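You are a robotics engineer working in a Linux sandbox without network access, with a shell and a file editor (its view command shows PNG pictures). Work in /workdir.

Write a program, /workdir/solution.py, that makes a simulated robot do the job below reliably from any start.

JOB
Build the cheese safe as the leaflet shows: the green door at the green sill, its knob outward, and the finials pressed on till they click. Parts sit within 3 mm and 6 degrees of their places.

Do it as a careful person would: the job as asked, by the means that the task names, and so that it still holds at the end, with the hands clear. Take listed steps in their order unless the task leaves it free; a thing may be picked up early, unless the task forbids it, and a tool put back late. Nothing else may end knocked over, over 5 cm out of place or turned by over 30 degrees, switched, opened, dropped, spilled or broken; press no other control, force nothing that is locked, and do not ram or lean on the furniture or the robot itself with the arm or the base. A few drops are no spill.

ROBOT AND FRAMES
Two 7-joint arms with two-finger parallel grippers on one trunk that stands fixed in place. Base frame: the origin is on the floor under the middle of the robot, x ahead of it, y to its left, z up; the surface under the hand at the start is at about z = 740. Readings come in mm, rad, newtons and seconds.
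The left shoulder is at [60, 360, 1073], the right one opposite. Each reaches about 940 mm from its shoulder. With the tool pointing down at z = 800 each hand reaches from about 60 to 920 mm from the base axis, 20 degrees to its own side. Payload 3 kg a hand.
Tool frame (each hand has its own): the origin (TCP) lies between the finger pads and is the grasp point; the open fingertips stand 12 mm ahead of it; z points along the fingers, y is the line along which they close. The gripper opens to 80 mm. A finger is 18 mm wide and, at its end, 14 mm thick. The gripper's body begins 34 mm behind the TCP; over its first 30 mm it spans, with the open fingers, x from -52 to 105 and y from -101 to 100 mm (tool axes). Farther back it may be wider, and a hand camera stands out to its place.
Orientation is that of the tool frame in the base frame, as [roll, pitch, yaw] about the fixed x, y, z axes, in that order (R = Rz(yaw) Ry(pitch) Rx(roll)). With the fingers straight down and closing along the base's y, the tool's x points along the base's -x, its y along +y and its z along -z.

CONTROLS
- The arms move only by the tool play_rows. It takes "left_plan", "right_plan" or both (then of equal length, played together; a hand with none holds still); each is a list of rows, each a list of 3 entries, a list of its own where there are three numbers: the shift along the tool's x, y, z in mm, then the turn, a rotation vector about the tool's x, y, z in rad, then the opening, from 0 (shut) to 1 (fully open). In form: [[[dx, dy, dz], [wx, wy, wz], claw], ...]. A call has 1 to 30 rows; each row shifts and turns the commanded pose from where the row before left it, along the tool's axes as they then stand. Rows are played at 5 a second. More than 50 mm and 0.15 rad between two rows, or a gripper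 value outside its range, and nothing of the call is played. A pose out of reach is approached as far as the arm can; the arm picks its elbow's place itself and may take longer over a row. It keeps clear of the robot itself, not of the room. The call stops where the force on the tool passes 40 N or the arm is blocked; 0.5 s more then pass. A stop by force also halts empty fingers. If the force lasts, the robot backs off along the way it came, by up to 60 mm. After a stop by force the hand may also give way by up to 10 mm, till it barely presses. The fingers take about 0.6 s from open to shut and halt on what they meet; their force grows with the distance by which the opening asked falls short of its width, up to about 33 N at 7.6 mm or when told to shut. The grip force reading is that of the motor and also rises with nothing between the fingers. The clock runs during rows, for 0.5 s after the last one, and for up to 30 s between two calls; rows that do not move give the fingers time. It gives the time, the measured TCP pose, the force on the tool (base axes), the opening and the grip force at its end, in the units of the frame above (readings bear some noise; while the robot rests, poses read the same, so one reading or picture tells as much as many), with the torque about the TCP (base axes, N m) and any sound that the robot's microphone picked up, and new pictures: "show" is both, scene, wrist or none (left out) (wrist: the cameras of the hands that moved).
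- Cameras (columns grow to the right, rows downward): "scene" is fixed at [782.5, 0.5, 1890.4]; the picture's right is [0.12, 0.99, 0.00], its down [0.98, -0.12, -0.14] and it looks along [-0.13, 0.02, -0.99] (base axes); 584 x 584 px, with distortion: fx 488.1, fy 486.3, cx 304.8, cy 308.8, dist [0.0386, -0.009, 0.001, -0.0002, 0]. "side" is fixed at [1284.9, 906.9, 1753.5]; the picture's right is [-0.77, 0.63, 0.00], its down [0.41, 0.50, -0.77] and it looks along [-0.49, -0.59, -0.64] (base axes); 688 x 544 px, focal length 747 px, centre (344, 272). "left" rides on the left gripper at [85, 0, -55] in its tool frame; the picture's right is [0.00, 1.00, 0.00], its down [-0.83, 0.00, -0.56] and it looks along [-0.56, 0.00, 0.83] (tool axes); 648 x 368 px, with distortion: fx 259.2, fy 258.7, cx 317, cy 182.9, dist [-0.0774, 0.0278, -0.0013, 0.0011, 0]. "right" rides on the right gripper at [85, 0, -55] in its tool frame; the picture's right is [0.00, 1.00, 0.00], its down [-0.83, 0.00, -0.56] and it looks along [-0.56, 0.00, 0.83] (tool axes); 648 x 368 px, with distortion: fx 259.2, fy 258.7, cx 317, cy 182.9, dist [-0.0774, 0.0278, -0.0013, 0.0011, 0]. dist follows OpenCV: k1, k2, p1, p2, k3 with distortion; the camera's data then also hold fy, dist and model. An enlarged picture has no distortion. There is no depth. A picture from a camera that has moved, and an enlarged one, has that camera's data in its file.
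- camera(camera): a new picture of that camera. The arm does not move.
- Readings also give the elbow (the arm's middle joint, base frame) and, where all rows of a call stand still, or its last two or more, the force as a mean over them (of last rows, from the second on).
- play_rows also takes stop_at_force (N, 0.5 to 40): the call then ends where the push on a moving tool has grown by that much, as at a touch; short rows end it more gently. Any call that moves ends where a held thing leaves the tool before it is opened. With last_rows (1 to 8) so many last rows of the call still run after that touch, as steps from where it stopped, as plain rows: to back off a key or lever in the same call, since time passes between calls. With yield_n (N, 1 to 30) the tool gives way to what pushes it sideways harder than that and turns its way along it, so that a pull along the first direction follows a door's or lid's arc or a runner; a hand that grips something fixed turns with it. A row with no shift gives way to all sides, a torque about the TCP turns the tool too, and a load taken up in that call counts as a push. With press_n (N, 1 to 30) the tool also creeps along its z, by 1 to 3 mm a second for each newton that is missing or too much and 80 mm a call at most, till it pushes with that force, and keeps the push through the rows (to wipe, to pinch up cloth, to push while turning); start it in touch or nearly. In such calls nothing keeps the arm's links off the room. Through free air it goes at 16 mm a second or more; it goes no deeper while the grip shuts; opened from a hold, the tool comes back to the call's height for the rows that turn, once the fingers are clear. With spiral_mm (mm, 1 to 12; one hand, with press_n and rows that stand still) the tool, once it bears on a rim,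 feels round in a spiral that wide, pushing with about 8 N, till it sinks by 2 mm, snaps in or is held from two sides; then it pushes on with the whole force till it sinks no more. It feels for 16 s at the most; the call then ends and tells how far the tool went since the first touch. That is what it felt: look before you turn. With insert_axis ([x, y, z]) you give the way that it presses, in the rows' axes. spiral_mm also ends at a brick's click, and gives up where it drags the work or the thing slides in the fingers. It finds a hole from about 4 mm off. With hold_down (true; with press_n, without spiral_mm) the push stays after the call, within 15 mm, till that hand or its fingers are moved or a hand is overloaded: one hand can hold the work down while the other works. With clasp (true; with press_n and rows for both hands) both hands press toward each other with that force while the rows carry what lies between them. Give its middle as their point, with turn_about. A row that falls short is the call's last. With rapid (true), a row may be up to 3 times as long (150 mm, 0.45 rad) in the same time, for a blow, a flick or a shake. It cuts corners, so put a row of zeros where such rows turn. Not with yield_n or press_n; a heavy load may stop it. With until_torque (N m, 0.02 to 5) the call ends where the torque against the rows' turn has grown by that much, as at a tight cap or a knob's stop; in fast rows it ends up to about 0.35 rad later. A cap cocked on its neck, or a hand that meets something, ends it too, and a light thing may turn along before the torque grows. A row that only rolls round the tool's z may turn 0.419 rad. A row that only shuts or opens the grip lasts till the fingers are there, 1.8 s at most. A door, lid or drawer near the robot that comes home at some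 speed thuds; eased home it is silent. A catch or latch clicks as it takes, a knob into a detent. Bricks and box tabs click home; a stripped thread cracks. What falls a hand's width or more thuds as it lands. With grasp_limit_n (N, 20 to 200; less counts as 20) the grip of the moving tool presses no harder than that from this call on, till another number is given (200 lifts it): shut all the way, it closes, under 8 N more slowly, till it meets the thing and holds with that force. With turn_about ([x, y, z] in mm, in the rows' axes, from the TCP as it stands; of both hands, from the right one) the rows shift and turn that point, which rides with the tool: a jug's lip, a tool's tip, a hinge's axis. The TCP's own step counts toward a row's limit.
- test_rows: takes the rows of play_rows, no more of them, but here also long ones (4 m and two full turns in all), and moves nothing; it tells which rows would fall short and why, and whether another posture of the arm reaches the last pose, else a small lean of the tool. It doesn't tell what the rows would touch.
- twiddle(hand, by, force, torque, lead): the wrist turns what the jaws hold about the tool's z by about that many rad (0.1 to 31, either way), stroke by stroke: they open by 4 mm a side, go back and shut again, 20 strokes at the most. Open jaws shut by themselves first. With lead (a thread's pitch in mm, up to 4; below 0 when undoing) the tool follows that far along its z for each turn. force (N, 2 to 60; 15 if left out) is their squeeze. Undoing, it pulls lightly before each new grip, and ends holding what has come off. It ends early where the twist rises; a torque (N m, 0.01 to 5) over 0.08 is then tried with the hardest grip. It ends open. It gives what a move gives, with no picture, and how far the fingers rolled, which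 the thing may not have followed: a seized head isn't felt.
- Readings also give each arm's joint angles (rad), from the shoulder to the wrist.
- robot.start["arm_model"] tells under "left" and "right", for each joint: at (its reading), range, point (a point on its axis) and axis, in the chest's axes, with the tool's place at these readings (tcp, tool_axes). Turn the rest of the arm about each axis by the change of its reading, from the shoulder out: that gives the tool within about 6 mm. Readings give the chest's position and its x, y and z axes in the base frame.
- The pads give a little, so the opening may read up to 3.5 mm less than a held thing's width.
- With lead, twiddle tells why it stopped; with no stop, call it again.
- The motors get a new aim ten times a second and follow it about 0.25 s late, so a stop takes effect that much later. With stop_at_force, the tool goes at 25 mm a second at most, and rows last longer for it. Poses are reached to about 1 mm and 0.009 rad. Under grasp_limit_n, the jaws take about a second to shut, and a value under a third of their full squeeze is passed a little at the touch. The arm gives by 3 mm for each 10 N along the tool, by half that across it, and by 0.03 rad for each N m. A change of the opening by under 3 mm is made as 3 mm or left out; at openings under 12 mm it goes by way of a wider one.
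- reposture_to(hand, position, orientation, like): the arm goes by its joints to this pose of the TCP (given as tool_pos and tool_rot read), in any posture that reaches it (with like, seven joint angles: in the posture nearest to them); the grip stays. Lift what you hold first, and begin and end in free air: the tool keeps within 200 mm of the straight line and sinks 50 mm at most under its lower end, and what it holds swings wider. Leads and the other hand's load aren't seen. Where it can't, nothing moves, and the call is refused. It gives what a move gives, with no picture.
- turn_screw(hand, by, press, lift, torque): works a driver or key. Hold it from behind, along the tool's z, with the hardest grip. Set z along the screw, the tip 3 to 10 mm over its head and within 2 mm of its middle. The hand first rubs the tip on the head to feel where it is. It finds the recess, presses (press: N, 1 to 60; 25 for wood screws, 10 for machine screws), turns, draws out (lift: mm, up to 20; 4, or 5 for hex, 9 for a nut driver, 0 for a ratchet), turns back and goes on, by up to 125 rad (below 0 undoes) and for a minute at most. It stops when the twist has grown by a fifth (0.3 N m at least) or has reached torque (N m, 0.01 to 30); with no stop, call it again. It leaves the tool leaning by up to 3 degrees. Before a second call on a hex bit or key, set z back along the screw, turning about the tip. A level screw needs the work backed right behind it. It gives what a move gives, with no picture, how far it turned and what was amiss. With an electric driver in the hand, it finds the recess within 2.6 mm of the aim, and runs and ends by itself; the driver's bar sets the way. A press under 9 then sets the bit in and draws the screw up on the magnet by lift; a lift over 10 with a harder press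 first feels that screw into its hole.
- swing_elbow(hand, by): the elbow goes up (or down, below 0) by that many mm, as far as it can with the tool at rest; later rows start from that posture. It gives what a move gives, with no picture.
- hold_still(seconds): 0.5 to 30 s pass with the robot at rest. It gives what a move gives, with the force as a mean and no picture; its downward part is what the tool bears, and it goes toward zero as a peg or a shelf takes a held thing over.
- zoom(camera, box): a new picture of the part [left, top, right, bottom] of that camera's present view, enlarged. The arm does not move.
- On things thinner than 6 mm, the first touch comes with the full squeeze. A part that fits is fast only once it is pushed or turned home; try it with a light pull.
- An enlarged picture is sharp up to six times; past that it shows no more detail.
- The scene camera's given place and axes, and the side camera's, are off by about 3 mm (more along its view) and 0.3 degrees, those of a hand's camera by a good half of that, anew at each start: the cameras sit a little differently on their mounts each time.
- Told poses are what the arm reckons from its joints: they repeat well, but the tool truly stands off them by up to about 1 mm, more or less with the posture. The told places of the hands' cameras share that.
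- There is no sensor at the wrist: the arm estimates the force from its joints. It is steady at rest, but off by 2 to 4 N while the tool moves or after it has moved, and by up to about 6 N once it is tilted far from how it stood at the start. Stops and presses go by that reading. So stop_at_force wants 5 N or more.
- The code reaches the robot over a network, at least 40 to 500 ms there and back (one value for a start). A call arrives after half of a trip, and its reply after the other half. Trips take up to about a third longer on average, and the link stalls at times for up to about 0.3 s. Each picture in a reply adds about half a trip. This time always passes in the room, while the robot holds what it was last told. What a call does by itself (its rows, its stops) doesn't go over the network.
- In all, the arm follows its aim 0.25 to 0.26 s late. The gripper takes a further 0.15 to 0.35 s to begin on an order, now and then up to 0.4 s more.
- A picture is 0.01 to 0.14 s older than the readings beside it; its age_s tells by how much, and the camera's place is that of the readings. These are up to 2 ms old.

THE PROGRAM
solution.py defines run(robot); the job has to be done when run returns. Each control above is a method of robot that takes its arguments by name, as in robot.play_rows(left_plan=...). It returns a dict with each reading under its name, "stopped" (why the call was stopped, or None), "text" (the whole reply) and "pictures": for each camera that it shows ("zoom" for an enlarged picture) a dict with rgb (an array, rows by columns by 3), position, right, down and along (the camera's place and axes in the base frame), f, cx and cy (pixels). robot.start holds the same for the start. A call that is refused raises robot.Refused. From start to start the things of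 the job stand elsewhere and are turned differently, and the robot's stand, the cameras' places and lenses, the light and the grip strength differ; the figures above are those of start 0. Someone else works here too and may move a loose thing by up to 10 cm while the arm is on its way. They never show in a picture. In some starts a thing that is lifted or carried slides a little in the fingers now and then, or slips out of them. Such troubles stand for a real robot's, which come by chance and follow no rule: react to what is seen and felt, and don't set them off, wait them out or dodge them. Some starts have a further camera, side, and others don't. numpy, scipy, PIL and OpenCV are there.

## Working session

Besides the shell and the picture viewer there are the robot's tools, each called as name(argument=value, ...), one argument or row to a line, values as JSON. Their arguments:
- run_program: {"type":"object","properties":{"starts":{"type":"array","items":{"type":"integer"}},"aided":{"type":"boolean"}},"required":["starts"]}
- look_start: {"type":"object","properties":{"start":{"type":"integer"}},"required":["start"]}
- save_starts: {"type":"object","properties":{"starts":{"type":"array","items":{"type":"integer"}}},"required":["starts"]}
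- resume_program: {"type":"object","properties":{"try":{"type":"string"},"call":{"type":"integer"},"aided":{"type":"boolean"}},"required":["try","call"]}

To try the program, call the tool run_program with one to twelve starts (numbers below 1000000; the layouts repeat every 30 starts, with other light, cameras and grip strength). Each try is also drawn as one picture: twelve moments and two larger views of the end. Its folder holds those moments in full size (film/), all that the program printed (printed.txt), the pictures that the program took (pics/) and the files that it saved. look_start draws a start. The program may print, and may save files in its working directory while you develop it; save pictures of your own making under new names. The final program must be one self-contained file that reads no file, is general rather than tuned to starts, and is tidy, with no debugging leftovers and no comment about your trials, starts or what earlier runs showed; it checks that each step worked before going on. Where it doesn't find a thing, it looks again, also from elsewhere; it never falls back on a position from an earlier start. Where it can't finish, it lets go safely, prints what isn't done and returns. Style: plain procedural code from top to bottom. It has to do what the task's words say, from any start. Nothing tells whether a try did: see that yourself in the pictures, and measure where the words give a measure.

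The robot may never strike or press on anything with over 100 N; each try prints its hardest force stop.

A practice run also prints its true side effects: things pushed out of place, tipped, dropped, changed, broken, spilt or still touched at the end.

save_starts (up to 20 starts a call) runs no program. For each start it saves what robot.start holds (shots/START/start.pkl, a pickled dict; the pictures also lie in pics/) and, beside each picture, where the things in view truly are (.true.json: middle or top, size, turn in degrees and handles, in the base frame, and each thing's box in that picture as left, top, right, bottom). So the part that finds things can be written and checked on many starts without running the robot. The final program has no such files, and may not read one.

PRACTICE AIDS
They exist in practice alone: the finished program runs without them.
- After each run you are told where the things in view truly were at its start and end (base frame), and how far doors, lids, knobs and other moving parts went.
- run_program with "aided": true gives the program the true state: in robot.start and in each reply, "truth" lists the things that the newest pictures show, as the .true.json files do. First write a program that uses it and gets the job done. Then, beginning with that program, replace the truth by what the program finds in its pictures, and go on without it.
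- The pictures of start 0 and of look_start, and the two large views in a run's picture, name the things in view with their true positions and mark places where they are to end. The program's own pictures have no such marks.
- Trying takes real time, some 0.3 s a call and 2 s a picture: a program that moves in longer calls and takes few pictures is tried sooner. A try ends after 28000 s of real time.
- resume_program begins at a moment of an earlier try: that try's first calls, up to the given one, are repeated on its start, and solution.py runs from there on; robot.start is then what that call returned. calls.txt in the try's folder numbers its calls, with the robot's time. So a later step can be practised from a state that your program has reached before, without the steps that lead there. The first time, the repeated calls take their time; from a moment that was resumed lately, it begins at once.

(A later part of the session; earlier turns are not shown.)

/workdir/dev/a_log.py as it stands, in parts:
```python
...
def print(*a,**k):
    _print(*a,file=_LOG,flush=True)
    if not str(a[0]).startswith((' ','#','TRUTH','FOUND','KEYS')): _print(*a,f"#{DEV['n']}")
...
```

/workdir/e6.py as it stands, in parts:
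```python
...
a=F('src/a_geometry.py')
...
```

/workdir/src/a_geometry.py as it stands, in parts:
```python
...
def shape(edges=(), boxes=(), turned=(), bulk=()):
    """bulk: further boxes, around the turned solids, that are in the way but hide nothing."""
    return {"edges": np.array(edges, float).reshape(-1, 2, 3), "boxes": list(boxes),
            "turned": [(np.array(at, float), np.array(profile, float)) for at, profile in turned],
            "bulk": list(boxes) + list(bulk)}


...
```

```bash
cd /workdir; cat t70.py; ls runs/042_start6/pics | grep -n "^13[0-9][0-9]_" | cut -d: -f2 | grep png | tr '\n' ' '; cat src/d_arm.py
```

```text
from lib import *
import sys
d=runs(sys.argv[1]); ims=[picture(d,int(t))['rgb'] for t in sys.argv[3:]]
tile(ims,'pics/a.png',int(sys.argv[2]))
1300_zoom.png 1302_zoom.png 1304_zoom.png 1306_zoom.png 1308_zoom.png 1310_zoom.png 1312_zoom.png 1314_zoom.png 1316_zoom.png 1319_zoom.png 1321_zoom.png 1323_zoom.png 1324_scene.png 1325_side.png 1336_left.png 1338_left.png 1341_right.png 1343_right.png 1345_scene.png 1346_side.png 1348_zoom.png 1350_zoom.png 1352_zoom.png 1354_zoom.png 1356_zoom.png 1358_zoom.png 1360_zoom.png 1362_zoom.png 1364_zoom.png 1367_zoom.png 1369_zoom.png 1371_zoom.png 1372_scene.png 1373_side.png 1384_left.png 1386_left.png 1389_right.png 1391_right.png 1393_scene.png 1394_side.png 1396_zoom.png 1398_zoom.png 

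# ---------------------------------------------------------------- the arms' reach and room

HANDS = ("left", "right")
SIDE = {"left": 1, "right": -1}
STATE = {}            # the robot, its last reading, and what is kept for each hand
THINGS = {}           # name -> kind, pose, and the thing or hand that bears it
REST_POSTURE = np.array([0.0, 0.0, 0.0, 1.9, 0.0, 1.2, -0.8])
HIGH = TABLE + 330    # where an empty hand travels
CLEAR = TABLE + 250   # where its fingers are over everything but the leaflet
DOWN = turn("y", 180)  # fingers down, camera toward the robot
TIGHT = 11.0          # the least by which the jaws open wider than a thing
SLANT = 70.0          # how far they come in along the fingers to get under the roof's edge
NEAR = 30.0           # gaps wider than this are not worked out


def arm_model(start, hand):
    model, chest = start["arm_model"][hand], frame(np.array(start["chest axes"]).T, start["chest position"])
    return {"at": np.array(model["at"]), "range": np.array(model["range"]), "points": carry(chest, model["point"]),
            "axes": unit(model["axis"]) @ chest[:3, :3].T, "tool": chest @ frame(np.array(model["tool_axes"]).T, model["tcp"])}


def arm_at(arm, postures):
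    """For n postures: a point on each joint's axis, the axes, and the tool's pose."""
    angles = (postures - arm["at"])[..., None, None]
    cross = np.cross(np.eye(3), arm["axes"][:, None])
    joints = np.tile(np.eye(4), (len(postures), 7, 1, 1))
    joints[..., :3, :3] += np.sin(angles) * cross + (1 - np.cos(angles)) * (cross @ cross)
    joints[..., :3, 3] = arm["points"] - (joints[..., :3, :3] @ arm["points"][..., None])[..., 0]
    for k in range(1, 7):
        joints[:, k] = joints[:, k - 1] @ joints[:, k]
    points = (joints[..., :3, :3] @ arm["points"][..., None])[..., 0] + joints[..., :3, 3]
    return points, (joints[..., :3, :3] @ arm["axes"][..., None])[..., 0], joints[:, 6] @ arm["tool"]


def follow(arm, postures, poses, rounds, toward=None):
    """The postures that reach the poses with the least joint motion (or nearest to toward), and by how many mm they miss."""
    for k in range(rounds + 1):
        points, axes, tools = arm_at(arm, postures)
        spin = Rotation.from_matrix(poses[:, :3, :3] @ tools[:, :3, :3].transpose(0, 2, 1)).as_rotvec()
        error = np.hstack([(poses[:, :3, 3] - tools[:, :3, 3]) / 1000, spin])
        if k == rounds:
            return postures, np.linalg.norm(error * [1000, 1000, 1000, 200, 200, 200], axis=1)
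        columns = np.concatenate([np.cross(axes, tools[:, None, :3, 3] - points) / 1000, axes], 2)
        drift = 0.3 * (toward - postures) * [1, 1, 1, 0, 1, 0, 0] if toward is not None and k < rounds - 3 else 0 * postures
        wanted = error[..., None] - columns.transpose(0, 2, 1) @ drift[..., None]
        step = drift + (columns @ np.linalg.solve(columns.transpose(0, 2, 1) @ columns + 1e-4 * np.eye(6), wanted))[..., 0]
        step /= np.maximum(np.abs(step).max(1, keepdims=True) / 0.6, 1)
        postures = np.clip(postures + step, *arm["range"].T)


def strain(arm, postures, miss):
    """A cost for postures near a joint's end or full stretch, or with the elbow behind the stand; infinite where they will not do."""
    room = np.minimum(postures - arm["range"][:, 0], arm["range"][:, 1] - postures)
    room[:, 3] = np.minimum(room[:, 3], postures[:, 3] - 0.6)
    room[:, 6] -= 0.15
    behind = -arm_at(arm, postures)[0][:, 3, 0]
    cost = (np.maximum(0.6 - room, 0) ** 2).sum(1) * 8 + np.maximum(behind, 0) / 25
    return np.where((miss < 2) & (room.min(1) > 0.13) & (behind < 50), cost, np.inf)


def postures_for(arm, poses):
    """For each pose a few postures, the elbow further in or out and the wrist either way round, and their strain."""
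    seeds = np.array([REST_POSTURE + [-0.6 * swing, 0.3, swing, -0.2, 0, 0, roll] for swing in (0, -0.8, 0.8) for roll in (-1.5, 1.5)])
    seeds = np.tile(seeds, (len(poses), 1))
    postures, miss = follow(arm, seeds, np.repeat(poses, 6, 0), 16, seeds)
    cost = strain(arm, postures, miss) + 0.3 * postures[:, 2] ** 2 + 0.1 * postures[:, 4] ** 2
    return postures.reshape(-1, 6, 7), cost.reshape(-1, 6)


def gaps(poses, boxes, obstacles):
    """For each pose, the least gap between the boxes that ride on it and the obstacles (below 0: they overlap)."""
    least = np.full(len(poses), NEAR)
    a, half_a = poses[:, None] @ np.array([b[0] for b in boxes]), np.array([b[1] for b in boxes])
    b, half_b = np.array([b[0] for b in obstacles]), np.array([b[1] for b in obstacles])
    span_a, span_b = (np.abs(a[..., :3, :3]) @ half_a[..., None])[..., 0], (np.abs(b[:, :3, :3]) @ half_b[..., None])[..., 0]
    n, i, j = np.nonzero((np.abs(a[:, :, None, :3, 3] - b[:, :3, 3]) < span_a[:, :, None] + span_b + NEAR).all(-1))
    own, other = a[n, i, :3, :3], b[j, :3, :3]
    own_axes, other_axes = own.transpose(0, 2, 1), other.transpose(0, 2, 1)
    axes = unit(np.concatenate([own_axes, other_axes, np.cross(own_axes[:, :, None], other_axes[:, None]).reshape(-1, 9, 3)], 1))
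    gap = (np.abs(axes @ (a[n, i, :3, 3] - b[j, :3, 3])[..., None]) - np.abs(axes @ own) @ half_a[i, :, None]
           - np.abs(axes @ other) @ half_b[j, :, None])[..., 0]
    np.minimum.at(least, n, np.where(np.abs(axes).sum(-1) > 0.5, gap, -np.inf).max(1))
    return least


def link_gaps(arm, postures, obstacles):
    """The least gap between the obstacles and the wrist and forearm."""
    points, axes, tools = arm_at(arm, postures)
    least = np.full(len(postures), NEAR)
    for z, link in ((tools[:, :3, 2], box((-135, 135), (-55, 55), (-55, 55))),
                    (unit(points[:, 4] - points[:, 3]), box((-60, 60), (-125, 125), (-420, 55)))):
        y = unit(axes[:, 5] - z * (axes[:, 5] * z).sum(1, keepdims=True))
        poses = np.tile(np.eye(4), (len(postures), 1, 1))
        poses[:, :3] = np.stack([np.cross(y, z), y, z, points[:, 5]], -1)
        least = np.minimum(least, gaps(poses, [link], obstacles))
    return least


def boxes_of(name, which="bulk"):
    return placed(THINGS[name]["pose"], SHAPES[THINGS[name]["kind"]][which])


def room_of(name, margin=0):
    """The corners of the room that a thing takes, with a margin round it."""
    return corners_of([(pose, half + margin) for pose, half in boxes_of(name)])


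def obstacles_but(*names):
    things = [name for name, thing in THINGS.items() if name not in names and thing["on"] not in HANDS]
    return [box((200, 1400), (-900, 900), (TABLE - 100, TABLE))] + [b for name in things for b in boxes_of(name)]


def sweep(a, b, long_way, count):
    """count poses on the way from a to b, which turns about the upright the short or the long way round."""
    spin = Rotation.from_matrix(b[:3, :3] @ a[:3, :3].T)
    z, w = spin.as_quat()[2:]
    yaw = (2 * np.arctan2(z, w) + np.pi) % (2 * np.pi) - np.pi
    tip = (Rotation.from_rotvec(-yaw * UP) * spin).as_rotvec()
    yaw -= 2 * np.pi * np.copysign(long_way, yaw)
    parts = np.arange(1, count + 1)[:, None] / count
    poses = np.tile(np.eye(4), (count, 1, 1))
    poses[:, :3, :3] = (Rotation.from_rotvec(parts * yaw * UP) * Rotation.from_rotvec(parts * tip)).as_matrix() @ a[:3, :3]
    poses[:, :3, 3] = a[:3, 3] + parts * (b[:3, 3] - a[:3, 3])
    return poses


def at_height(pose, z):
    return raised(pose, z - pose[2, 3])


def aloft(hand, pose):
    """The pose raised to travelling height and, far out, drawn in toward the shoulder."""
    out = (pose[:3, 3] - STATE["arm"][hand]["points"][1]) * [1, 1, 0]
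    return shift(*-unit(out) * np.clip(np.linalg.norm(out) - 660, 0, 90)) @ at_height(pose, HIGH + 80 * (lean(pose @ DOWN) > 45))


def backed(poses, distance, slant=0):
    """The tool's poses drawn back: for the first slant mm along the fingers, then as straight up as what lies between them allows."""
    poses, across = poses @ shift(0, 0, -min(slant, distance)), poses[..., :3, 1]
    poses[..., :3, 3] += unit(UP - across * across[..., 2:]) * max(distance - slant, 0)
    return poses


def way_gaps(poses, boxes, obstacles, slant=0):
    """The least gap round the boxes as the tool comes down on each pose."""
    way = [backed(poses, distance, slant) for distance in (0, 15, 35, 60, 90, 130, 170) if distance <= 100 + slant]
    return gaps(np.concatenate(way), boxes, obstacles).reshape(len(way), len(poses)).min(0)


def pose_costs(hand, poses, opening, obstacles, slant=0):
    """What it costs this hand to stand at each pose."""
    gap = np.minimum(way_gaps(poses, PALM, obstacles, slant), way_gaps(poses, finger_boxes(opening), obstacles, slant) + 3)
    free = np.flatnonzero((gap > np.clip(5 - STATE["setbacks"], 1, 4)) & (np.abs(poses[:, 2, 1]) < 0.72))
    cost = np.full(len(poses), np.inf)
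    if len(free):
        postures, costs = postures_for(STATE["arm"][hand], poses[free])
        found = np.isfinite(costs)
        costs[found] += np.where(link_gaps(STATE["arm"][hand], postures[found], obstacles) > 10, 0, np.inf)
        cost[free] = costs.min(1) + 4 / gap[free]
    return cost


def path_costs(hand, postures, paths, obstacles):
    """What it costs to follow each path of poses from its posture, as the arm would."""
    arm, cost = STATE["arm"][hand], np.zeros(len(paths))
    for k in range(paths.shape[1]):
        live = np.flatnonzero(np.isfinite(cost))
        if len(live):
            postures[live], miss = follow(arm, postures[live], paths[live, k], 3)
            gap = link_gaps(arm, postures[live], obstacles)
            cost[live] = np.where(gap > 10, np.maximum(cost[live], strain(arm, postures[live], miss)), np.inf)
    return cost


def variety(size):
    """Random costs, so that a step that keeps failing is tried in other ways."""
    return STATE["dice"].random(size) * np.clip(STATE["setbacks"] - 1, 0, 3)


def carrying_height(name, option):
    """The tool's height at which the gripped thing passes over all others but the leaflet."""
    corners = carry(inverse(option["grip"]), corners_of(SHAPES[THINGS[name]["kind"]]["bulk"]))
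    hangs = -min((corners @ option[end][2, :3]).min() for end in ("pick", "place"))
    return max(corners_of(obstacles_but(name, "leaflet"))[:, 2].max() + 30 + hangs, CLEAR + 10)


def carry_plans(name, grips, goals, spare, slant=0):
    """Yields ways to take a thing to one of the goals, the easiest first. The jaws open by spare more than it is thick.
    grips: (cost, the tool's pose on the thing, its turns that leave it looking the same, thickness); goals: (cost, pose, the step that ends the move)."""
    obstacles, thing, options = obstacles_but(name), THINGS[name], []
    for hand in HANDS if goals else ():
        for grip_cost, grip, turns, thick in grips:
            picks = thing["pose"] @ turns @ grip
            places = np.concatenate([goal @ turns @ grip for _, goal, _ in goals])
            pick_costs = np.where(way_gaps(picks, PALM, boxes_of(name)) > 0, pose_costs(hand, picks, thick + spare, obstacles, slant), np.inf)
            if not np.isfinite(pick_costs).any():
                continue
            costs = grip_cost + pick_costs[:, None] + pose_costs(hand, places, thick + spare, obstacles)
            costs += np.repeat([cost for cost, _, _ in goals], len(turns)) + variety(costs.shape)
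            costs += 0.1 * (3 - np.einsum("aij,bij->ab", picks[:, :3, :3], places[:, :3, :3]))
            for a, b in zip(*np.nonzero(np.isfinite(costs))):
                options.append({"cost": costs[a, b], "hand": hand, "grip": grip, "pick": picks[a], "place": places[b],
                                "finish": goals[b // len(turns)][2], "thick": thick, "opening": thick + spare, "slant": slant})
    options.sort(key=lambda option: option["cost"])
    for first in range(0, min(len(options), 400), 40):
        plans = [plan for hand in HANDS for plan in with_paths(name, [o for o in options[first:first + 40] if o["hand"] == hand])]
        yield from sorted(plans, key=lambda plan: plan["cost"])[:4]


def hemmed_plans(name, families, goals, slant=0):
    """Like carry_plans, for a thing that leaves the hand little room; only the roomiest of very many grips are gone through.
    families: (cost, the tool's poses on the thing, a twist of the tool that the shutting fingers take out, thickness)."""
    obstacles, pose, grips = obstacles_but(name), THINGS[name]["pose"], []
    for cost, poses, twist, thick in families:
        poses = poses[(pose @ poses @ twist)[:, 2, 2] < 0.1]
        poses = poses[gaps(pose @ poses @ twist, finger_boxes(thick + TIGHT), obstacles) > -2]
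        poses = poses[gaps(pose @ poses @ twist, PALM, obstacles + boxes_of(name)) > 0]
        costs = np.min([pose_costs(hand, pose @ poses @ twist, thick + TIGHT, obstacles, slant) for hand in HANDS], 0) + cost
        grips += [(total, (cost, grip, (grip @ twist @ inverse(grip))[None], thick)) for total, grip in zip(costs, poses) if total < np.inf]
    grips = [grip for _, grip in sorted(grips, key=lambda pair: pair[0])[:90]]
    for first in range(0, len(grips), 15):
        yield from carry_plans(name, grips[first:first + 15], goals, TIGHT, slant)


def with_paths(name, options):
    """Those options (of one hand) that can be carried through, each with its first posture and its way."""
    if not options:
        return []
    hand, obstacles, plans = options[0]["hand"], obstacles_but(name), []
    postures, costs = postures_for(STATE["arm"][hand], np.array([aloft(hand, option["pick"]) for option in options]))
    for number, option in enumerate(options):
        high = carrying_height(name, option)
        lifted, over = at_height(option["pick"] @ shift(0, 0, -option["slant"]), high), at_height(option["place"], high)
        load = placed(inverse(option["grip"]), SHAPES[THINGS[name]["kind"]]["bulk"])
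        for long_way in (0, 1):
            across = sweep(lifted, over, long_way, 14)
            if gaps(across, PALM + load, obstacles).min() > 10:
                stops = [aloft(hand, lifted), at_height(lifted, CLEAR), option["pick"], lifted, over, option["place"], at_height(over, CLEAR), aloft(hand, over)]
                path = np.concatenate([across if a is lifted else sweep(a, b, 0, 2) for a, b in zip(stops, stops[1:])])
                plans += [dict(option, number=number, posture=posture, high=high, across=across, path=path, cost=option["cost"] + 0.3 * cost + long_way)
                          for posture, cost in zip(postures[number], costs[number]) if np.isfinite(cost)]
    if not plans:
        return []
    costs = path_costs(hand, np.array([plan["posture"] for plan in plans]), np.array([plan["path"] for plan in plans]), obstacles)
    plans = [dict(plan, cost=plan["cost"] + cost) for plan, cost in zip(plans, costs) if np.isfinite(cost)]
    return list({plan["number"]: plan for plan in sorted(plans, key=lambda plan: -plan["cost"])}.values())
```

```bash
cd /workdir; python3 t70.py 042_start6 3 1346 1345 1348 1356 1364 1367; python3 - <<'E'
from lib import *
import glob
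print(sorted(glob.glob('runs/042_start6/pics/14[0-3]*png'))[:40])
E
```

```text
['runs/042_start6/pics/1400_zoom.png', 'runs/042_start6/pics/1402_zoom.png', 'runs/042_start6/pics/1404_zoom.png', 'runs/042_start6/pics/1406_zoom.png', 'runs/042_start6/pics/1408_zoom.png', 'runs/042_start6/pics/1410_zoom.png', 'runs/042_start6/pics/1412_zoom.png', 'runs/042_start6/pics/1414_zoom.png', 'runs/042_start6/pics/1416_zoom.png', 'runs/042_start6/pics/1418_zoom.png', 'runs/042_start6/pics/1419_scene.png', 'runs/042_start6/pics/1420_side.png', 'runs/042_start6/pics/1432_left.png', 'runs/042_start6/pics/1434_left.png', 'runs/042_start6/pics/1437_right.png', 'runs/042_start6/pics/1439_right.png']Traceback (most recent call last):
  File "/workdir/t70.py", line 3, in <module>
    d=runs(sys.argv[1]); ims=[picture(d,int(t))['rgb'] for t in sys.argv[3:]]
                              ~~~~~~~^^^^^^^^^^
  File "/workdir/lib.py", line 19, in picture
    if isinstance(tag,int): tag=[f.split('/')[-1][:-5] for f in sorted(glob.glob(d+'pics/*.json'),key=lambda f:int(f.split('/')[-1].split('_')[0])) if '/000_' not in f and 'true' not in f][tag]
                                ~~~~~~~~~~~~~~~~~~~~~~~~~~~~~~~~~~~~~~~~~~~~~~~~~~~~~~~~~~~~~~~~~~~~~~~~~~~~~~~~~~~~~~~~~~~~~~~~~~~~~~~~~~~~~~~~~~~~~~~~~~~~~~~~~~~~~~~~~~~~~~~~~~~~~~~~~~~~^^^^^
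IndexError: list index out of range
```

View /workdir/pics/a.png

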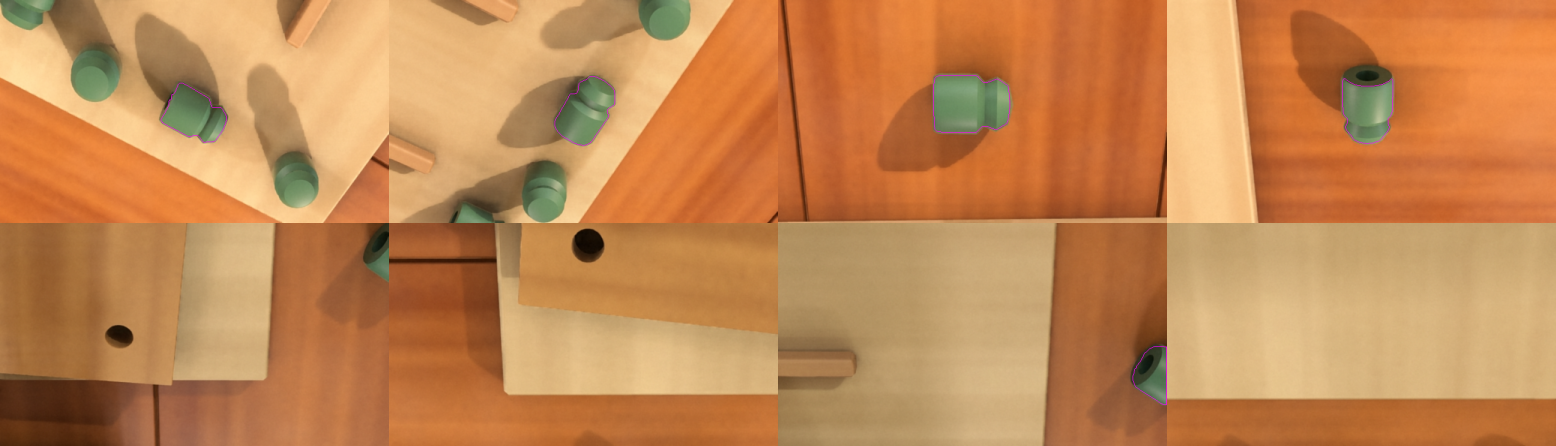

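```bash
cd /workdir; python3 - <<'E'
from lib import *
import cv2
d='runs/042_start6/pics/'
ims=[cv2.imread(d+t+'.png')[:,:,::-1] for t in ['1420_side','1419_scene','1408_zoom','1414_zoom','1418_zoom','1404_zoom']]
ims=[cv2.resize(i,(648,int(648*i.shape[0]/i.shape[1]))) for i in ims]
H=max(i.shape[0] for i in ims[:3]); 
def pad(i,h): return np.vstack([i,np.zeros((h-i.shape[0],648,3),np.uint8)])
r1=np.hstack([pad(i,H) for i in ims[:3]]); h2=max(i.shape[0] for i in ims[3:]); r2=np.hstack([pad(i,h2) for i in ims[3:]])
cv2.imwrite('pics/a.png',np.vstack([r1,r2])[:,:,::-1])
E
```

```text
(no output)
```

View /workdir/pics/a.png

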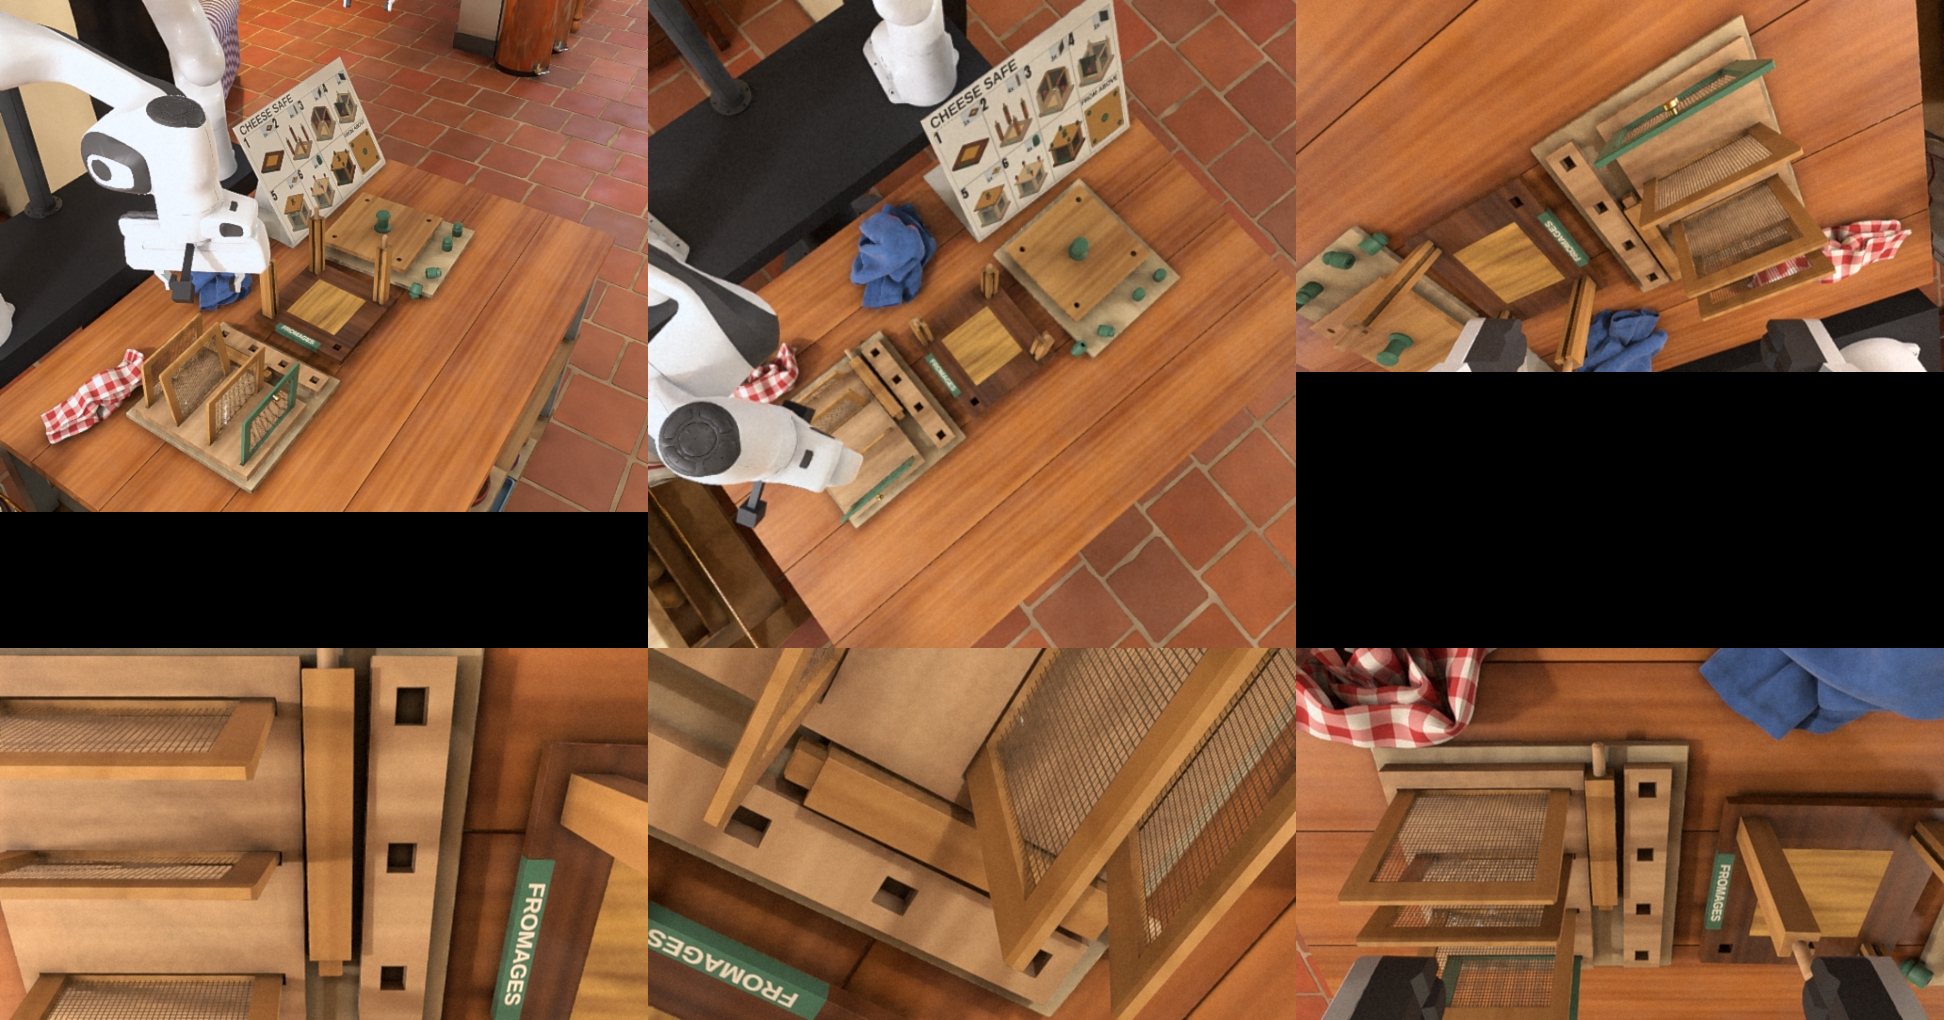

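```bash
cd /workdir; cat mc4.py; cat mc3.py; grep -n "def top_under" -A8 src/*.py; cat dev/c_*.py; cat build.sh; cat lib.py | sed -n 1,200p | grep -n "^def \|^L\b\|^L=" 
```

```text
from mc3 import *
import mc3
def trough(i):
    rng=np.random.default_rng(i); load_scene(SC[i%len(SC)])
    order,seats,done=rng.permutation(4),rng.permutation(4),rng.integers(4); arrange(order,seats,done)
    P=THINGS['rack']['pose']@shift(rng.uniform(-50,50),rng.uniform(58,67),24)@turn('y',rng.choice([-90,90]))@turn('z',90*rng.integers(4))@inverse(POST_MIDDLE)
    name=f'post {done+1}'; add_thing(name,P); return name,seats,done
mc3.sample_post=trough
for i in map(int,sys.argv[1:]):
    t=time.time(); r=simulate(i); print(i,*r,f'{time.time()-t:.0f}s',flush=True)
from mc import *
def simulate(i):
    name,seats,done=sample_post(i); log=[]
    for it in range(9):
        p=next(plans_to_pass(name),None)
        if p: return log+[f"take{p['cost']:.0f}"]
        def room(test):
            for other,way in room_choices(name,test):
                p=next(way(other),None)
                if p:
                    THINGS[other].update(pose=p['place']@inverse(p['grip']),on='rack' if p['finish'] is set_in_rack else None)
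                    if p['finish'] is set_in: assert note_seat(other)
                    log.append('rack' if p['finish'] is set_in_rack else 'seat'); return True
        if room(can_lift): continue
        d=drag_plan(name)
        if d: set_pose(name,shift(*d[2])@THINGS[name]['pose']); log.append(f'drag{d[2].round().tolist()}'); continue
        if room(drag_plan): continue
        moved=False
        for other,way in seat_choices('post'):
            p=next(way(other),None)
            if p:
                THINGS[other].update(pose=p['place']@inverse(p['grip']),on=None); assert note_seat(other); log.append('next'); moved=True; break
        if moved: continue
        if STATE['setbacks']: break
        STATE['setbacks']=4; log.append('sb')
    return log+['NONE',f"lean{lean(THINGS[name]['pose']):.0f}",(THINGS[name]['pose']@POST_MIDDLE)[:3,3].round().tolist()]
if __name__=='__main__':
  for i in map(int,sys.argv[1:]):
    t=time.time(); r=simulate(i)
    if len(r)>1: print(i,*r,f'{time.time()-t:.0f}s',flush=True)
src/f_find.py:192:def top_under(points):
src/f_find.py-193-    """The height of the floor, the roof, the rack, the board or the table under each point."""
src/f_find.py-194-    tops = np.full(np.shape(points)[:-1], TABLE)
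src/f_find.py-195-    for pose, half in [b for name in named("floor", "roof", "rack", "board") for b in boxes_of(name, "boxes")]:
src/f_find.py-196-        local = carry(inverse(pose), points)
src/f_find.py-197-        tops = np.where((np.abs(local[..., :2]) < half[:2]).all(-1) & (local[..., 2] > 0), np.maximum(tops, pose[2, 3] + half[2]), tops)
src/f_find.py-198-    return tops
src/f_find.py-199-
src/f_find.py-200-
def _truth_dump(tag):
    t=[]
    for c in STATE['camera']:
        if c not in HANDS: STATE['robot'].camera(camera=c); t+=DEV['truth'] or []
    t={(x['name'],str(x.get('centre'))):x for x in t}.values()
    print('TRUTH',tag,'; '.join(f"{x['name'].split()[-1]} {[int(v) for v in x['centre']]} {x.get('yaw') or 0:.0f}"+(f" t{x['tilt']}" if x.get('tilt') else '') for x in t if 'centre' in x and x['name'].split()[-1] in('floor','post','panel','door','roof','finial')))
_ts=take_stock
def take_stock(n):
    DEV['quiet']=n==0
    try: _ts(n)
    finally:
        DEV['quiet']=False
        DEV['st']=DEV.get('st',-1)+1; n=DEV['st']
        if n: _truth_dump('at stock'); pickle.dump(({k:{a:b for a,b in t.items() if a!='way_back'} for k,t in THINGS.items()},STATE['arm']),open(f'things{n}.pkl','wb'))
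    print('FOUND','; '.join(f"{n} {_show(t['pose'])}" for n,t in THINGS.items() if 'seat' not in t and (n.split()[0] not in('post','panel','door') or t['pose'][2,2]<.99)))
_find=find
def find(kind,views,near=None):
    P=_find(kind,views,near)
    m=SEARCHES[kind]
    print('    find',kind,None if P is None else (round(_fit(views,m[0],P,(1,1,3,0,0,.5))[1],2), float(round(colour_at(views,carry(P,m[3]),m[4]),2)) if m[3] else ''))
    return P
_rg=read_grooves
def read_grooves(name,views):
    DEV['quiet']=True
    try: _rg(name,views)
    finally: DEV['quiet']=False
    P=THINGS[name]['pose']; print('    grooves',name,_show(P))
_fi=finial_in
def finial_in(views,point):
    DEV['quiet']=True; P=_fi(views,point); DEV['quiet']=False
    print('    finial_in',[v['tag'] for v in views],np.round(point).tolist(),None if P is None else (np.round(carry(P,[0,0,16.5]),1).tolist(),np.round(P[:3,2],2).tolist()))
    return P
_bf=best_fit
def best_fit(views,model,starts,spread,axes=None,others=()):
    q=DEV.get('quiet'); DEV['quiet']=True
    P,s=_bf(views,model,starts,spread,axes,others); DEV['quiet']=q
    pose=starts[0]; A=pose if axes is None else axes; D=inverse(A)@P@inverse(pose)@A
    kind=_kind(model)
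    print(f"    fit{len(DEV['fits'])} {kind}{'H' if DEV.get('held') else '' if len(starts)==1 else '*'} {[v.get('tag') for v in views]} s{s:.2f} d{np.round(D[:3,3],1).tolist()} r{np.round(rotvec(D[:3,:3])/DEG,1).tolist()} -> {_show(P)}")
    if DEV.get('held') and (apart(D,np.eye(4))[0]>5 or apart(D,np.eye(4))[1]>4): print(f"SLID {kind} #{DEV['n']} s{s:.2f} d{np.round(D[:3,3],1).tolist()} r{np.round(rotvec(D[:3,:3])/DEG,1).tolist()}")
    DEV['fits'].append(dict(views=[{k:x for k,x in v.items() if k!='rgb'} for v in views],model=kind if kind!='comb' else model,pose=pose,starts=starts,spread=spread,axes=axes,others=others,result=P))
    return P,s
_rh=refit_held
def refit_held(name,views):
    DEV['held']=True
    try: _rh(name,views)
    finally: DEV['held']=False
_fp=fit_post
def fit_post(views,middle,others):
    DEV['quiet']=True; P,s=_fp(views,middle,others); DEV['quiet']=False
    print(f"    fit_post from {middle[:3,3].round().tolist()} a{s:.0f} mid {carry(P,[0,0,78]).round(1).tolist()} z{P[:3,2].round(2).tolist()} x{P[:3,0].round(2).tolist()}")
    return P,s
_gs=green_spot
def green_spot(*a):
    r=_gs(*a); print(f"    green {r[0]:.2f} {r[1].tolist()}"); return r

_co=carry_out
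def carry_out(name,plans):
    plans=iter(plans); p=next(plans,None)
    if p: print(f"CARRY {name} #{DEV['n']} {p['hand']} c{p['cost']:.1f} {p['finish'].__name__} grip {p['grip'][:3,3].round().tolist()} tilt {lean(p['pick']@DOWN):.0f} thick {p['thick']:.0f} slant {p['slant']}")
    _co(name,chain([p],plans) if p else plans)
_dr=drag
def drag(hand,start,change,force):
    made=_dr(hand,start,change,force); p=start[:3,3]
    print(f"DRAG #{DEV['n']} {hand} tilt {lean(start@DOWN):.0f} want {(carry(change,p)-p).round().tolist()} made {(carry(made,p)-p).round().tolist()}")
    return made
#!/bin/bash
# build.sh [dev files...]
cd /workdir; cat src/*.py > solution.py; for f in "$@"; do cat dev/$f*.py >> solution.py; done; python -m py_compile solution.py && wc -l solution.py
4:def L(f): return pickle.load(open(f,'rb'))
5:def draw(view,items,scale=1,others=()):
11:def tile(ims,out,cols):
16:def show(T): return f"{np.round(T[:3,3],2).tolist()} yaw {heading(T):.2f} lean {lean(T):.2f}"
17:def runs(n): return sorted(glob.glob(f"/workdir/runs/{n}" if "_" in str(n) else f"/workdir/runs/{int(n):03d}_*"))[0]+"/"
18:def picture(d,tag):
21:def loadfit(n,k):
26:def load_things(run,n):
29:def why(name,grips,spare):
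36:def sp(p): return f"{p['hand']} c{p['cost']:.1f} to {p['finish'].__name__} grip {p['grip'][:3,3].round().tolist()} tilt {lean(p['pick']@DOWN):.0f}/{lean(p['place']@DOWN):.0f} yaw {heading(p['pick']@DOWN):.0f}/{heading(p['place']@DOWN):.0f} at {p['place'][:3,3].round().tolist()}"
37:def unbuild():
43:def plan_view(extra=(),scale=0.6):
53:def load_scene(k):
```

```bash
cd /workdir; cat src/f_find.py
```

```text
# ---------------------------------------------------------------- finding the things

PARTS = [f"post {k}" for k in (1, 2, 3, 4)] + [f"panel {k}" for k in (1, 2, 3)] + ["door", "roof"] + [f"finial {k}" for k in (1, 2, 3, 4)]
FLAT = ("panel", "door")
ROOF_TOP = POST_HIGH + ROOF_THICK
# The places of the parts in the safe, and the turns that leave a part looking the same.
SEATS = {"post": [shift(x, y, 0) @ turn("z", 90 * k) for k, (x, y) in enumerate(CORNERS)],
         "panel": [turn("z", yaw) @ shift(PITCH, 0, 0) for yaw in (90, 180, 270)],
         "door": [shift(PITCH, 0, 0)],
         "roof": [shift(0, 0, POST_HIGH)],
         "finial": [shift(x, y, ROOF_TOP) for x, y in CORNERS]}
TURNS = {"post": spins(360), "panel": spins(180), "door": spins(360), "roof": spins(90), "finial": spins(30)}
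# How far a part may sit off in the fingers (tool axes, mm and degrees).
PLAY = {"post": (2.5, 1.5, 4, 1, 3, 1), "panel": (10, 1.5, 4, 1, 4, 1), "roof": (3, 2, 4, 2, 3.5, 4), "finial": (3, 2, 4, 2, 6, 2)}
# How each large thing is searched for: its shape, its height, its turns, and points on it of a known colour.
FULL_RACK = combined([(RACK, np.eye(4))] + [(model, shift(x, y, z)) for x in RACK_SLOTS for model, y, z in ((POST, 100, 26), (PANEL, -40, 12))])
SEARCHES = {
    "floor": (FLOOR, FLOOR_THICK, 360, [(97, y, 0) for y in range(-44, 45, 11)], cool),
    "roof": (ROOF, BOARD_THICK + 10, 90, [(x, y, 55) for x in (-7, 7) for y in (-7, 7)], green),
    "rack": (FULL_RACK, 0, 360, [(RACK_SLOTS[-1], y, 145) for y in range(-100, 21, 20)], green),
    "board": (BOARD, 0, 180, [], green),
    "leaflet": (LEAFLET, 0, 360, [(96 - 152 * k, y, 264 * k) for k in (0.1, 0.5, 0.9) for y in (-195, -100, 0, 100, 195)], white)}


def add_thing(name, pose, on=None):
    THINGS[name] = {"kind": name.split()[0], "pose": pose, "on": on}


def named(*kinds):
    return [name for name, thing in THINGS.items() if thing["kind"] in kinds]


def built():
    return [name for name, thing in THINGS.items() if thing["on"] == "floor"]


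def loose(*kinds):
    return [name for name in named(*kinds) if name not in built()]


def missing(*kinds):
    return [name for name in PARTS if name.split()[0] in kinds and name not in THINGS]


def upright(name):
    return lean(THINGS[name]["pose"]) < 8


def free_seats(kind):
    taken = [THINGS[name]["seat"] for name in named(kind) if name in built()]
    return [k for k in range(len(SEATS[kind])) if k not in taken]


def note_seat(name):
    """Counts a part as built if it sits in a free seat, and tells whether it does."""
    thing = THINGS[name]
    for k in free_seats(thing["kind"]):
        for pose in THINGS["floor"]["pose"] @ SEATS[thing["kind"]][k] @ TURNS[thing["kind"]]:
            mm, degrees = apart(pose, thing["pose"])
            if mm < 6 and degrees < 20 and lean(thing["pose"]) < 8:
                thing.update(pose=pose, on="floor", seat=k)
                return True
    return False


def boxes_but(*names):
    """The boxes of all things that stand about, but these."""
    return [b for name, thing in THINGS.items() if name not in names + ("leaflet",) and thing["on"] not in HANDS for b in boxes_of(name)]


def laden(name):
    """The shape of a thing with all that it bears, and the boxes of the other things."""
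    names = [other for other, thing in THINGS.items() if name in (other, thing["on"])]
    parts = [(SHAPES[THINGS[other]["kind"]], inverse(THINGS[name]["pose"]) @ THINGS[other]["pose"]) for other in names]
    return combined(parts), boxes_but(*names)


def ground(point, reach):
    """The corners of the room over the table round a point."""
    return corners_of([box(point[0] + np.array([-reach, reach]), point[1] + np.array([-reach, reach]), (TABLE, TABLE + 60))])


def survey(round_number):
    """Pictures of the whole table from both hands, which then stand aside, and from the fixed cameras."""
    views = []
    for hand in HANDS:
        park(other_hand(hand))
        STATE["opening"][hand] = OPEN
        for x, yaw in ((520, 0), (660, -160)):
            travel(hand, shift(x, SIDE[hand] * (200 + 90 * (round_number % 3)), HIGH + 110) @ turn("z", SIDE[hand] * yaw) @ DOWN)
            views.append(look(hand))
        park(hand)
    return views + [look(camera) for camera in STATE["camera"] if camera not in HANDS]


def find(kind, views, near=None):
    """The pose of a large thing, or None."""
    model, height, turns, marks, colour = SEARCHES[kind]
    found = []
    for guess in search(views, model, shift(0, 0, TABLE + height), range(0, turns, 3), marks, colour, near):
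        pose, support = fit(views, model, guess, (8, 8, 3, 0, 0, 4))
        if support > 0.24 and (not marks or colour_at(views, carry(pose, marks), colour) > 0.35):
            found.append((support, at_height(pose, TABLE + height)))
    return max(found, key=lambda f: f[0])[1] if found else None


def find_kit(views, patient):
    """Finds the floor, the rack with its parts, the roof on its board and the leaflet."""
    poses = {kind: find(kind, views) for kind in ("floor", "roof", "rack")}
    for kind, radius in (("board", 130), ("leaflet", 400)):
        poses[kind] = None if poses["roof"] is None else find(kind, views, (poses["roof"][:3, 3], radius))
    for kind, pose in poses.items():
        if pose is None and (kind != "leaflet" or patient):
            raise Trouble(f"the {kind} was not found")
    if carry(inverse(poses["board"]), poses["roof"][:3, 3])[0] > 0:
        poses["board"] = poses["board"] @ turn("z", 180)
    for kind, pose in poses.items():
        if pose is not None:
            add_thing(kind, pose, "board" if kind == "roof" else None)
    for k, x in enumerate(RACK_SLOTS, 1):
        add_thing(f"post {k}", poses["rack"] @ shift(x, 100, 26), "rack")
        add_thing(f"panel {k}" if k < 4 else "door", poses["rack"] @ shift(x, -40, 12), "rack")


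def refit(name, views, spread, axes=None, starts=None, least=0.28):
    """Puts right what is noted of a thing that should be about where it was, or at one of the starts."""
    if THINGS[name]["on"] in HANDS:
        views = [dict(view, hiders=view["hands"]) for view in views]
    model, others = laden(name)
    pose, support = best_fit(views, model, starts or [THINGS[name]["pose"]], spread, axes, others)
    if support < least:
        raise Trouble(f"the {name} is not where it was")
    set_pose(name, pose)


def refit_bearer(name, views):
    """Puts right where the floor or the rack stands on the table."""
    set_pose(name, at_height(THINGS[name]["pose"], TABLE + SEARCHES[name][1]))
    refit(name, views, (5, 5, 2, 0, 0, 2.5), least=0.22)


def refit_held(name, views):
    """Finds how a held thing sits in the fingers; it may have slid down or tipped in them, and a panel may have swung."""
    thing, hand = THINGS[name], tool(THINGS[name]["on"])

    def starts(tips, slides, runs=(0,)):
        return [raised(hand @ turn("y", tip) @ shift(run, 0, 0) @ inverse(hand) @ thing["pose"], -slide)
                for run in runs for slide in slides for tip in tips]

    if thing["kind"] in FLAT:
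        try:
            refit(name, views, PLAY["panel"], hand, starts((0, -7, 7), (0, 7)), 0.38)
        except Trouble:
            refit(name, views, PLAY["panel"], hand, starts(sorted(range(-49, 50, 7), key=abs), (0, 8), (0, -17, 17)))
    else:
        refit(name, views, PLAY[thing["kind"]], hand, starts((0, -7, 7), (0, 7, 14, 21, 28)))
    if thing["kind"] == "post":
        pose, support = fit([dict(view, hiders=view["hands"]) for view in views], POST_FOOT, thing["pose"], (0, 0, 0, 0, 2, 0), hand)
        if support > 0.45:
            thing["pose"] = pose


def in_step(view, name):
    """The view with its camera shifted so that it shows the thing where that is noted."""
    model, others = laden(name)
    pose, support = fit([view], model, THINGS[name]["pose"], (6, 6, 6, 0, 0, 0), None, others)
    return dict(view, pose=THINGS[name]["pose"] @ inverse(pose) @ view["pose"]) if support > 0.28 else view


def find_again(name, views):
    """Finds the floor, the rack or the board, with what it bears, anywhere near where it was."""
    pose, z = THINGS[name]["pose"], TABLE + SEARCHES[name][1]
    guesses = search(views, laden(name)[0], shift(0, 0, z), heading(pose) + np.arange(-42, 43, 3), near=(pose[:3, 3], 150))
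    refit(name, views, (8, 8, 3, 0, 0, 4), None, [pose, *guesses], 0.22)
    set_pose(name, at_height(THINGS[name]["pose"], z))


def read_grooves(name, views):
    """Fits an upright post and finds which way its grooves face."""
    pose, others = THINGS[name]["pose"], boxes_but(name)
    fits = [[fit([view], POST, pose @ spin, (6, 6, 1, 0, 0, 3), None, others) for view in views] for spin in spins(90)]
    best = max(fits, key=lambda found: sum(agreement([view], POST, f[0], others) for view, f in zip(views, found)))
    pose, support = max(best, key=lambda f: f[1])
    if support < 0.28:
        lose(name)
        raise Trouble(f"the {name} is not where it was")
    THINGS[name].update(pose=pose, read=True)


def top_under(points):
    """The height of the floor, the roof, the rack, the board or the table under each point."""
    tops = np.full(np.shape(points)[:-1], TABLE)
    for pose, half in [b for name in named("floor", "roof", "rack", "board") for b in boxes_of(name, "boxes")]:
        local = carry(inverse(pose), points)
        tops = np.where((np.abs(local[..., :2]) < half[:2]).all(-1) & (local[..., 2] > 0), np.maximum(tops, pose[2, 3] + half[2]), tops)
    return tops


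def at_rest(pose):
    """A post's pose with its height and lean put right, if it stands or lies on something level."""
    if lean(pose) < 3:
        return levelled(pose)
    middle = pose @ POST_MIDDLE
    z = top_under(carry(pose, [(0, 0, 10), (0, 0, 70), (0, 0, 130)])).max() + 12
    lying = along(middle[:3, 2] * [1, 1, 0], (middle[0, 3], middle[1, 3], z), UP) @ spins(90)
    nearest = min(lying, key=lambda flat: apart(flat, middle)[1])
    return nearest @ inverse(POST_MIDDLE) if abs(lean(pose) - 90) < 3 and max(apart(nearest, middle)) < 12 else pose


def inspect_post(name, earlier):
    """Finds from close by how a post stands or lies."""
    views = earlier + look_round(room_of(name, 20), 3)
    pose, score = fit_post(views, THINGS[name]["pose"] @ POST_MIDDLE, boxes_but(name))
    if score < 60:
        lose(name)
    else:
        THINGS[name].update(pose=at_rest(pose), read=True)
        note_seat(name)


def find_posts(last):
    """Looks round the pose at which a post was lost for whatever is shaped like one, and for posts that it has knocked."""
    middle = (last @ POST_MIDDLE)[:3, 3] + (variety(3) - variety(3)) * 60
    views = look_round(ground(middle, 190), 3, stereo=True)
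    views, surfaces = views[::3], [surface_seen(views[k:k + 3]) for k in (0, 3, 6)]
    for name in named("post"):
        pose, others = THINGS[name]["pose"], boxes_but(name)
        if np.linalg.norm((pose[:3, 3] - middle)[:2]) < 220:
            if agreement(views, POST, fit(views, POST, pose, (4, 4, 2, 0, 0, 3), None, others)[0], others) < 20:
                lose(name)
    names = missing("post")
    for name in names:
        bars = [last @ POST_MIDDLE, *islice(bars_in(views, surfaces, middle, obstacles_but()), 4)]
        pose, score = max((fit_post(views, bar, boxes_but()) for bar in bars), key=lambda found: found[1])
        if score < 30:
            break
        add_thing(name, pose)
    for name in names:
        if name in THINGS:
            inspect_post(name, views)


def find_slab(name, overview):
    """Looks for a panel, the door or the roof where it was lost, in the rack, on the board and in the safe."""
    kind, last = name.split()[0], STATE["lost at"][name]
    places = [(THINGS["floor"]["pose"] @ SEATS[kind][k], None) for k in free_seats(kind)]
    if kind in FLAT:
        slots = [THINGS["rack"]["pose"] @ shift(x, -40, 12) for x in RACK_SLOTS]
        places += [(slot, "rack") for slot in slots if all(apart(slot, THINGS[other]["pose"])[0] > 30 for other in named(*FLAT))]
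    elif find(kind, overview) is not None:
        places.append((find(kind, overview), "board"))
    for pose, bearer in sorted(places, key=lambda place: apart(place[0], last)[0]) + [(last, None)]:
        add_thing(name, pose, bearer)
        with suppress(Trouble):
            starts = [pose @ turn("y", tip) for tip in (0, -7, 7)] + [raised(pose, height) for height in (8, 16, 24)]
            refit(name, look_round(room_of(name, 20), 2), (6, 6, 4, 2, 3, 4), None, starts, 0.32)
            note_seat(name)
            return
    del THINGS[name]
    raise Trouble(f"the {name} was not found")


def spot_finial(name, views):
    """Notes roughly where a finial is that is not known yet, if the views show one."""
    floor = THINGS["floor"]["pose"]
    greens = [b for other in named("door", "finial") for b in boxes_of(other)] + placed(floor, [box((89, 105), (-50, 50), (-1, 1))])
    greens = [(pose, half + 5) for pose, half in greens + placed(THINGS["roof"]["pose"], ROOF["bulk"][1:])]
    levels = [(0, None), (BOARD_THICK, None), (FLOOR_THICK + 6, None)] + [(FLOOR_THICK + ROOF_TOP, (floor[:3, 3], 135))] * ("roof" in built())
    score, spot = max((green_spot(views, TABLE + z + FINIAL_MIDDLE[2], obstacles_but(), greens, near) for z, near in levels), key=lambda found: found[0])
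    if score > 0.36:
        add_thing(name, shift(*(spot - FINIAL_MIDDLE)))


def find_finial(name, overview):
    """Looks for a finial all over the table, and from close by where it was lost or round the safe."""
    if name not in STATE["lost at"]:
        spot_finial(name, overview)
    if name not in THINGS:
        place = STATE["lost at"].get(name, THINGS["floor"]["pose"])[:3, 3]
        spot_finial(name, overview + look_round(ground(place, 200), 3))


def rest_finial(name):
    """Puts right the height and the lean of a finial that stands or lies on something level."""
    pose = THINGS[name]["pose"]
    middle, axis = carry(pose, FINIAL_MIDDLE), pose[:3, 2]
    level_axis, height = (UP, FINIAL_MIDDLE[2]) if lean(pose) < 12 else (unit(axis * [1, 1, 0]), 12)
    z = top_under(middle) + height
    if axis @ level_axis > np.cos(12 * DEG) and abs(middle[2] - z) < 6:
        middle[2], axis = z, level_axis
    set_pose(name, along(axis, middle, -UP if axis[2] < 1 else (1, 0, 0)) @ shift(*-FINIAL_MIDDLE))


def inspect_finial(name):
    """Finds from two sides how a loose finial lies."""
    middle = carry(THINGS[name]["pose"], FINIAL_MIDDLE)
    pose = finial_in(look_round(middle + corners_of([box((-38, 38), (-38, 38), (-20, 20))]), 2), middle)
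    if pose is None:
        lose(name)
        raise Trouble(f"the {name} is not where it was")
    set_pose(name, pose)
    rest_finial(name)
    note_seat(name)
```

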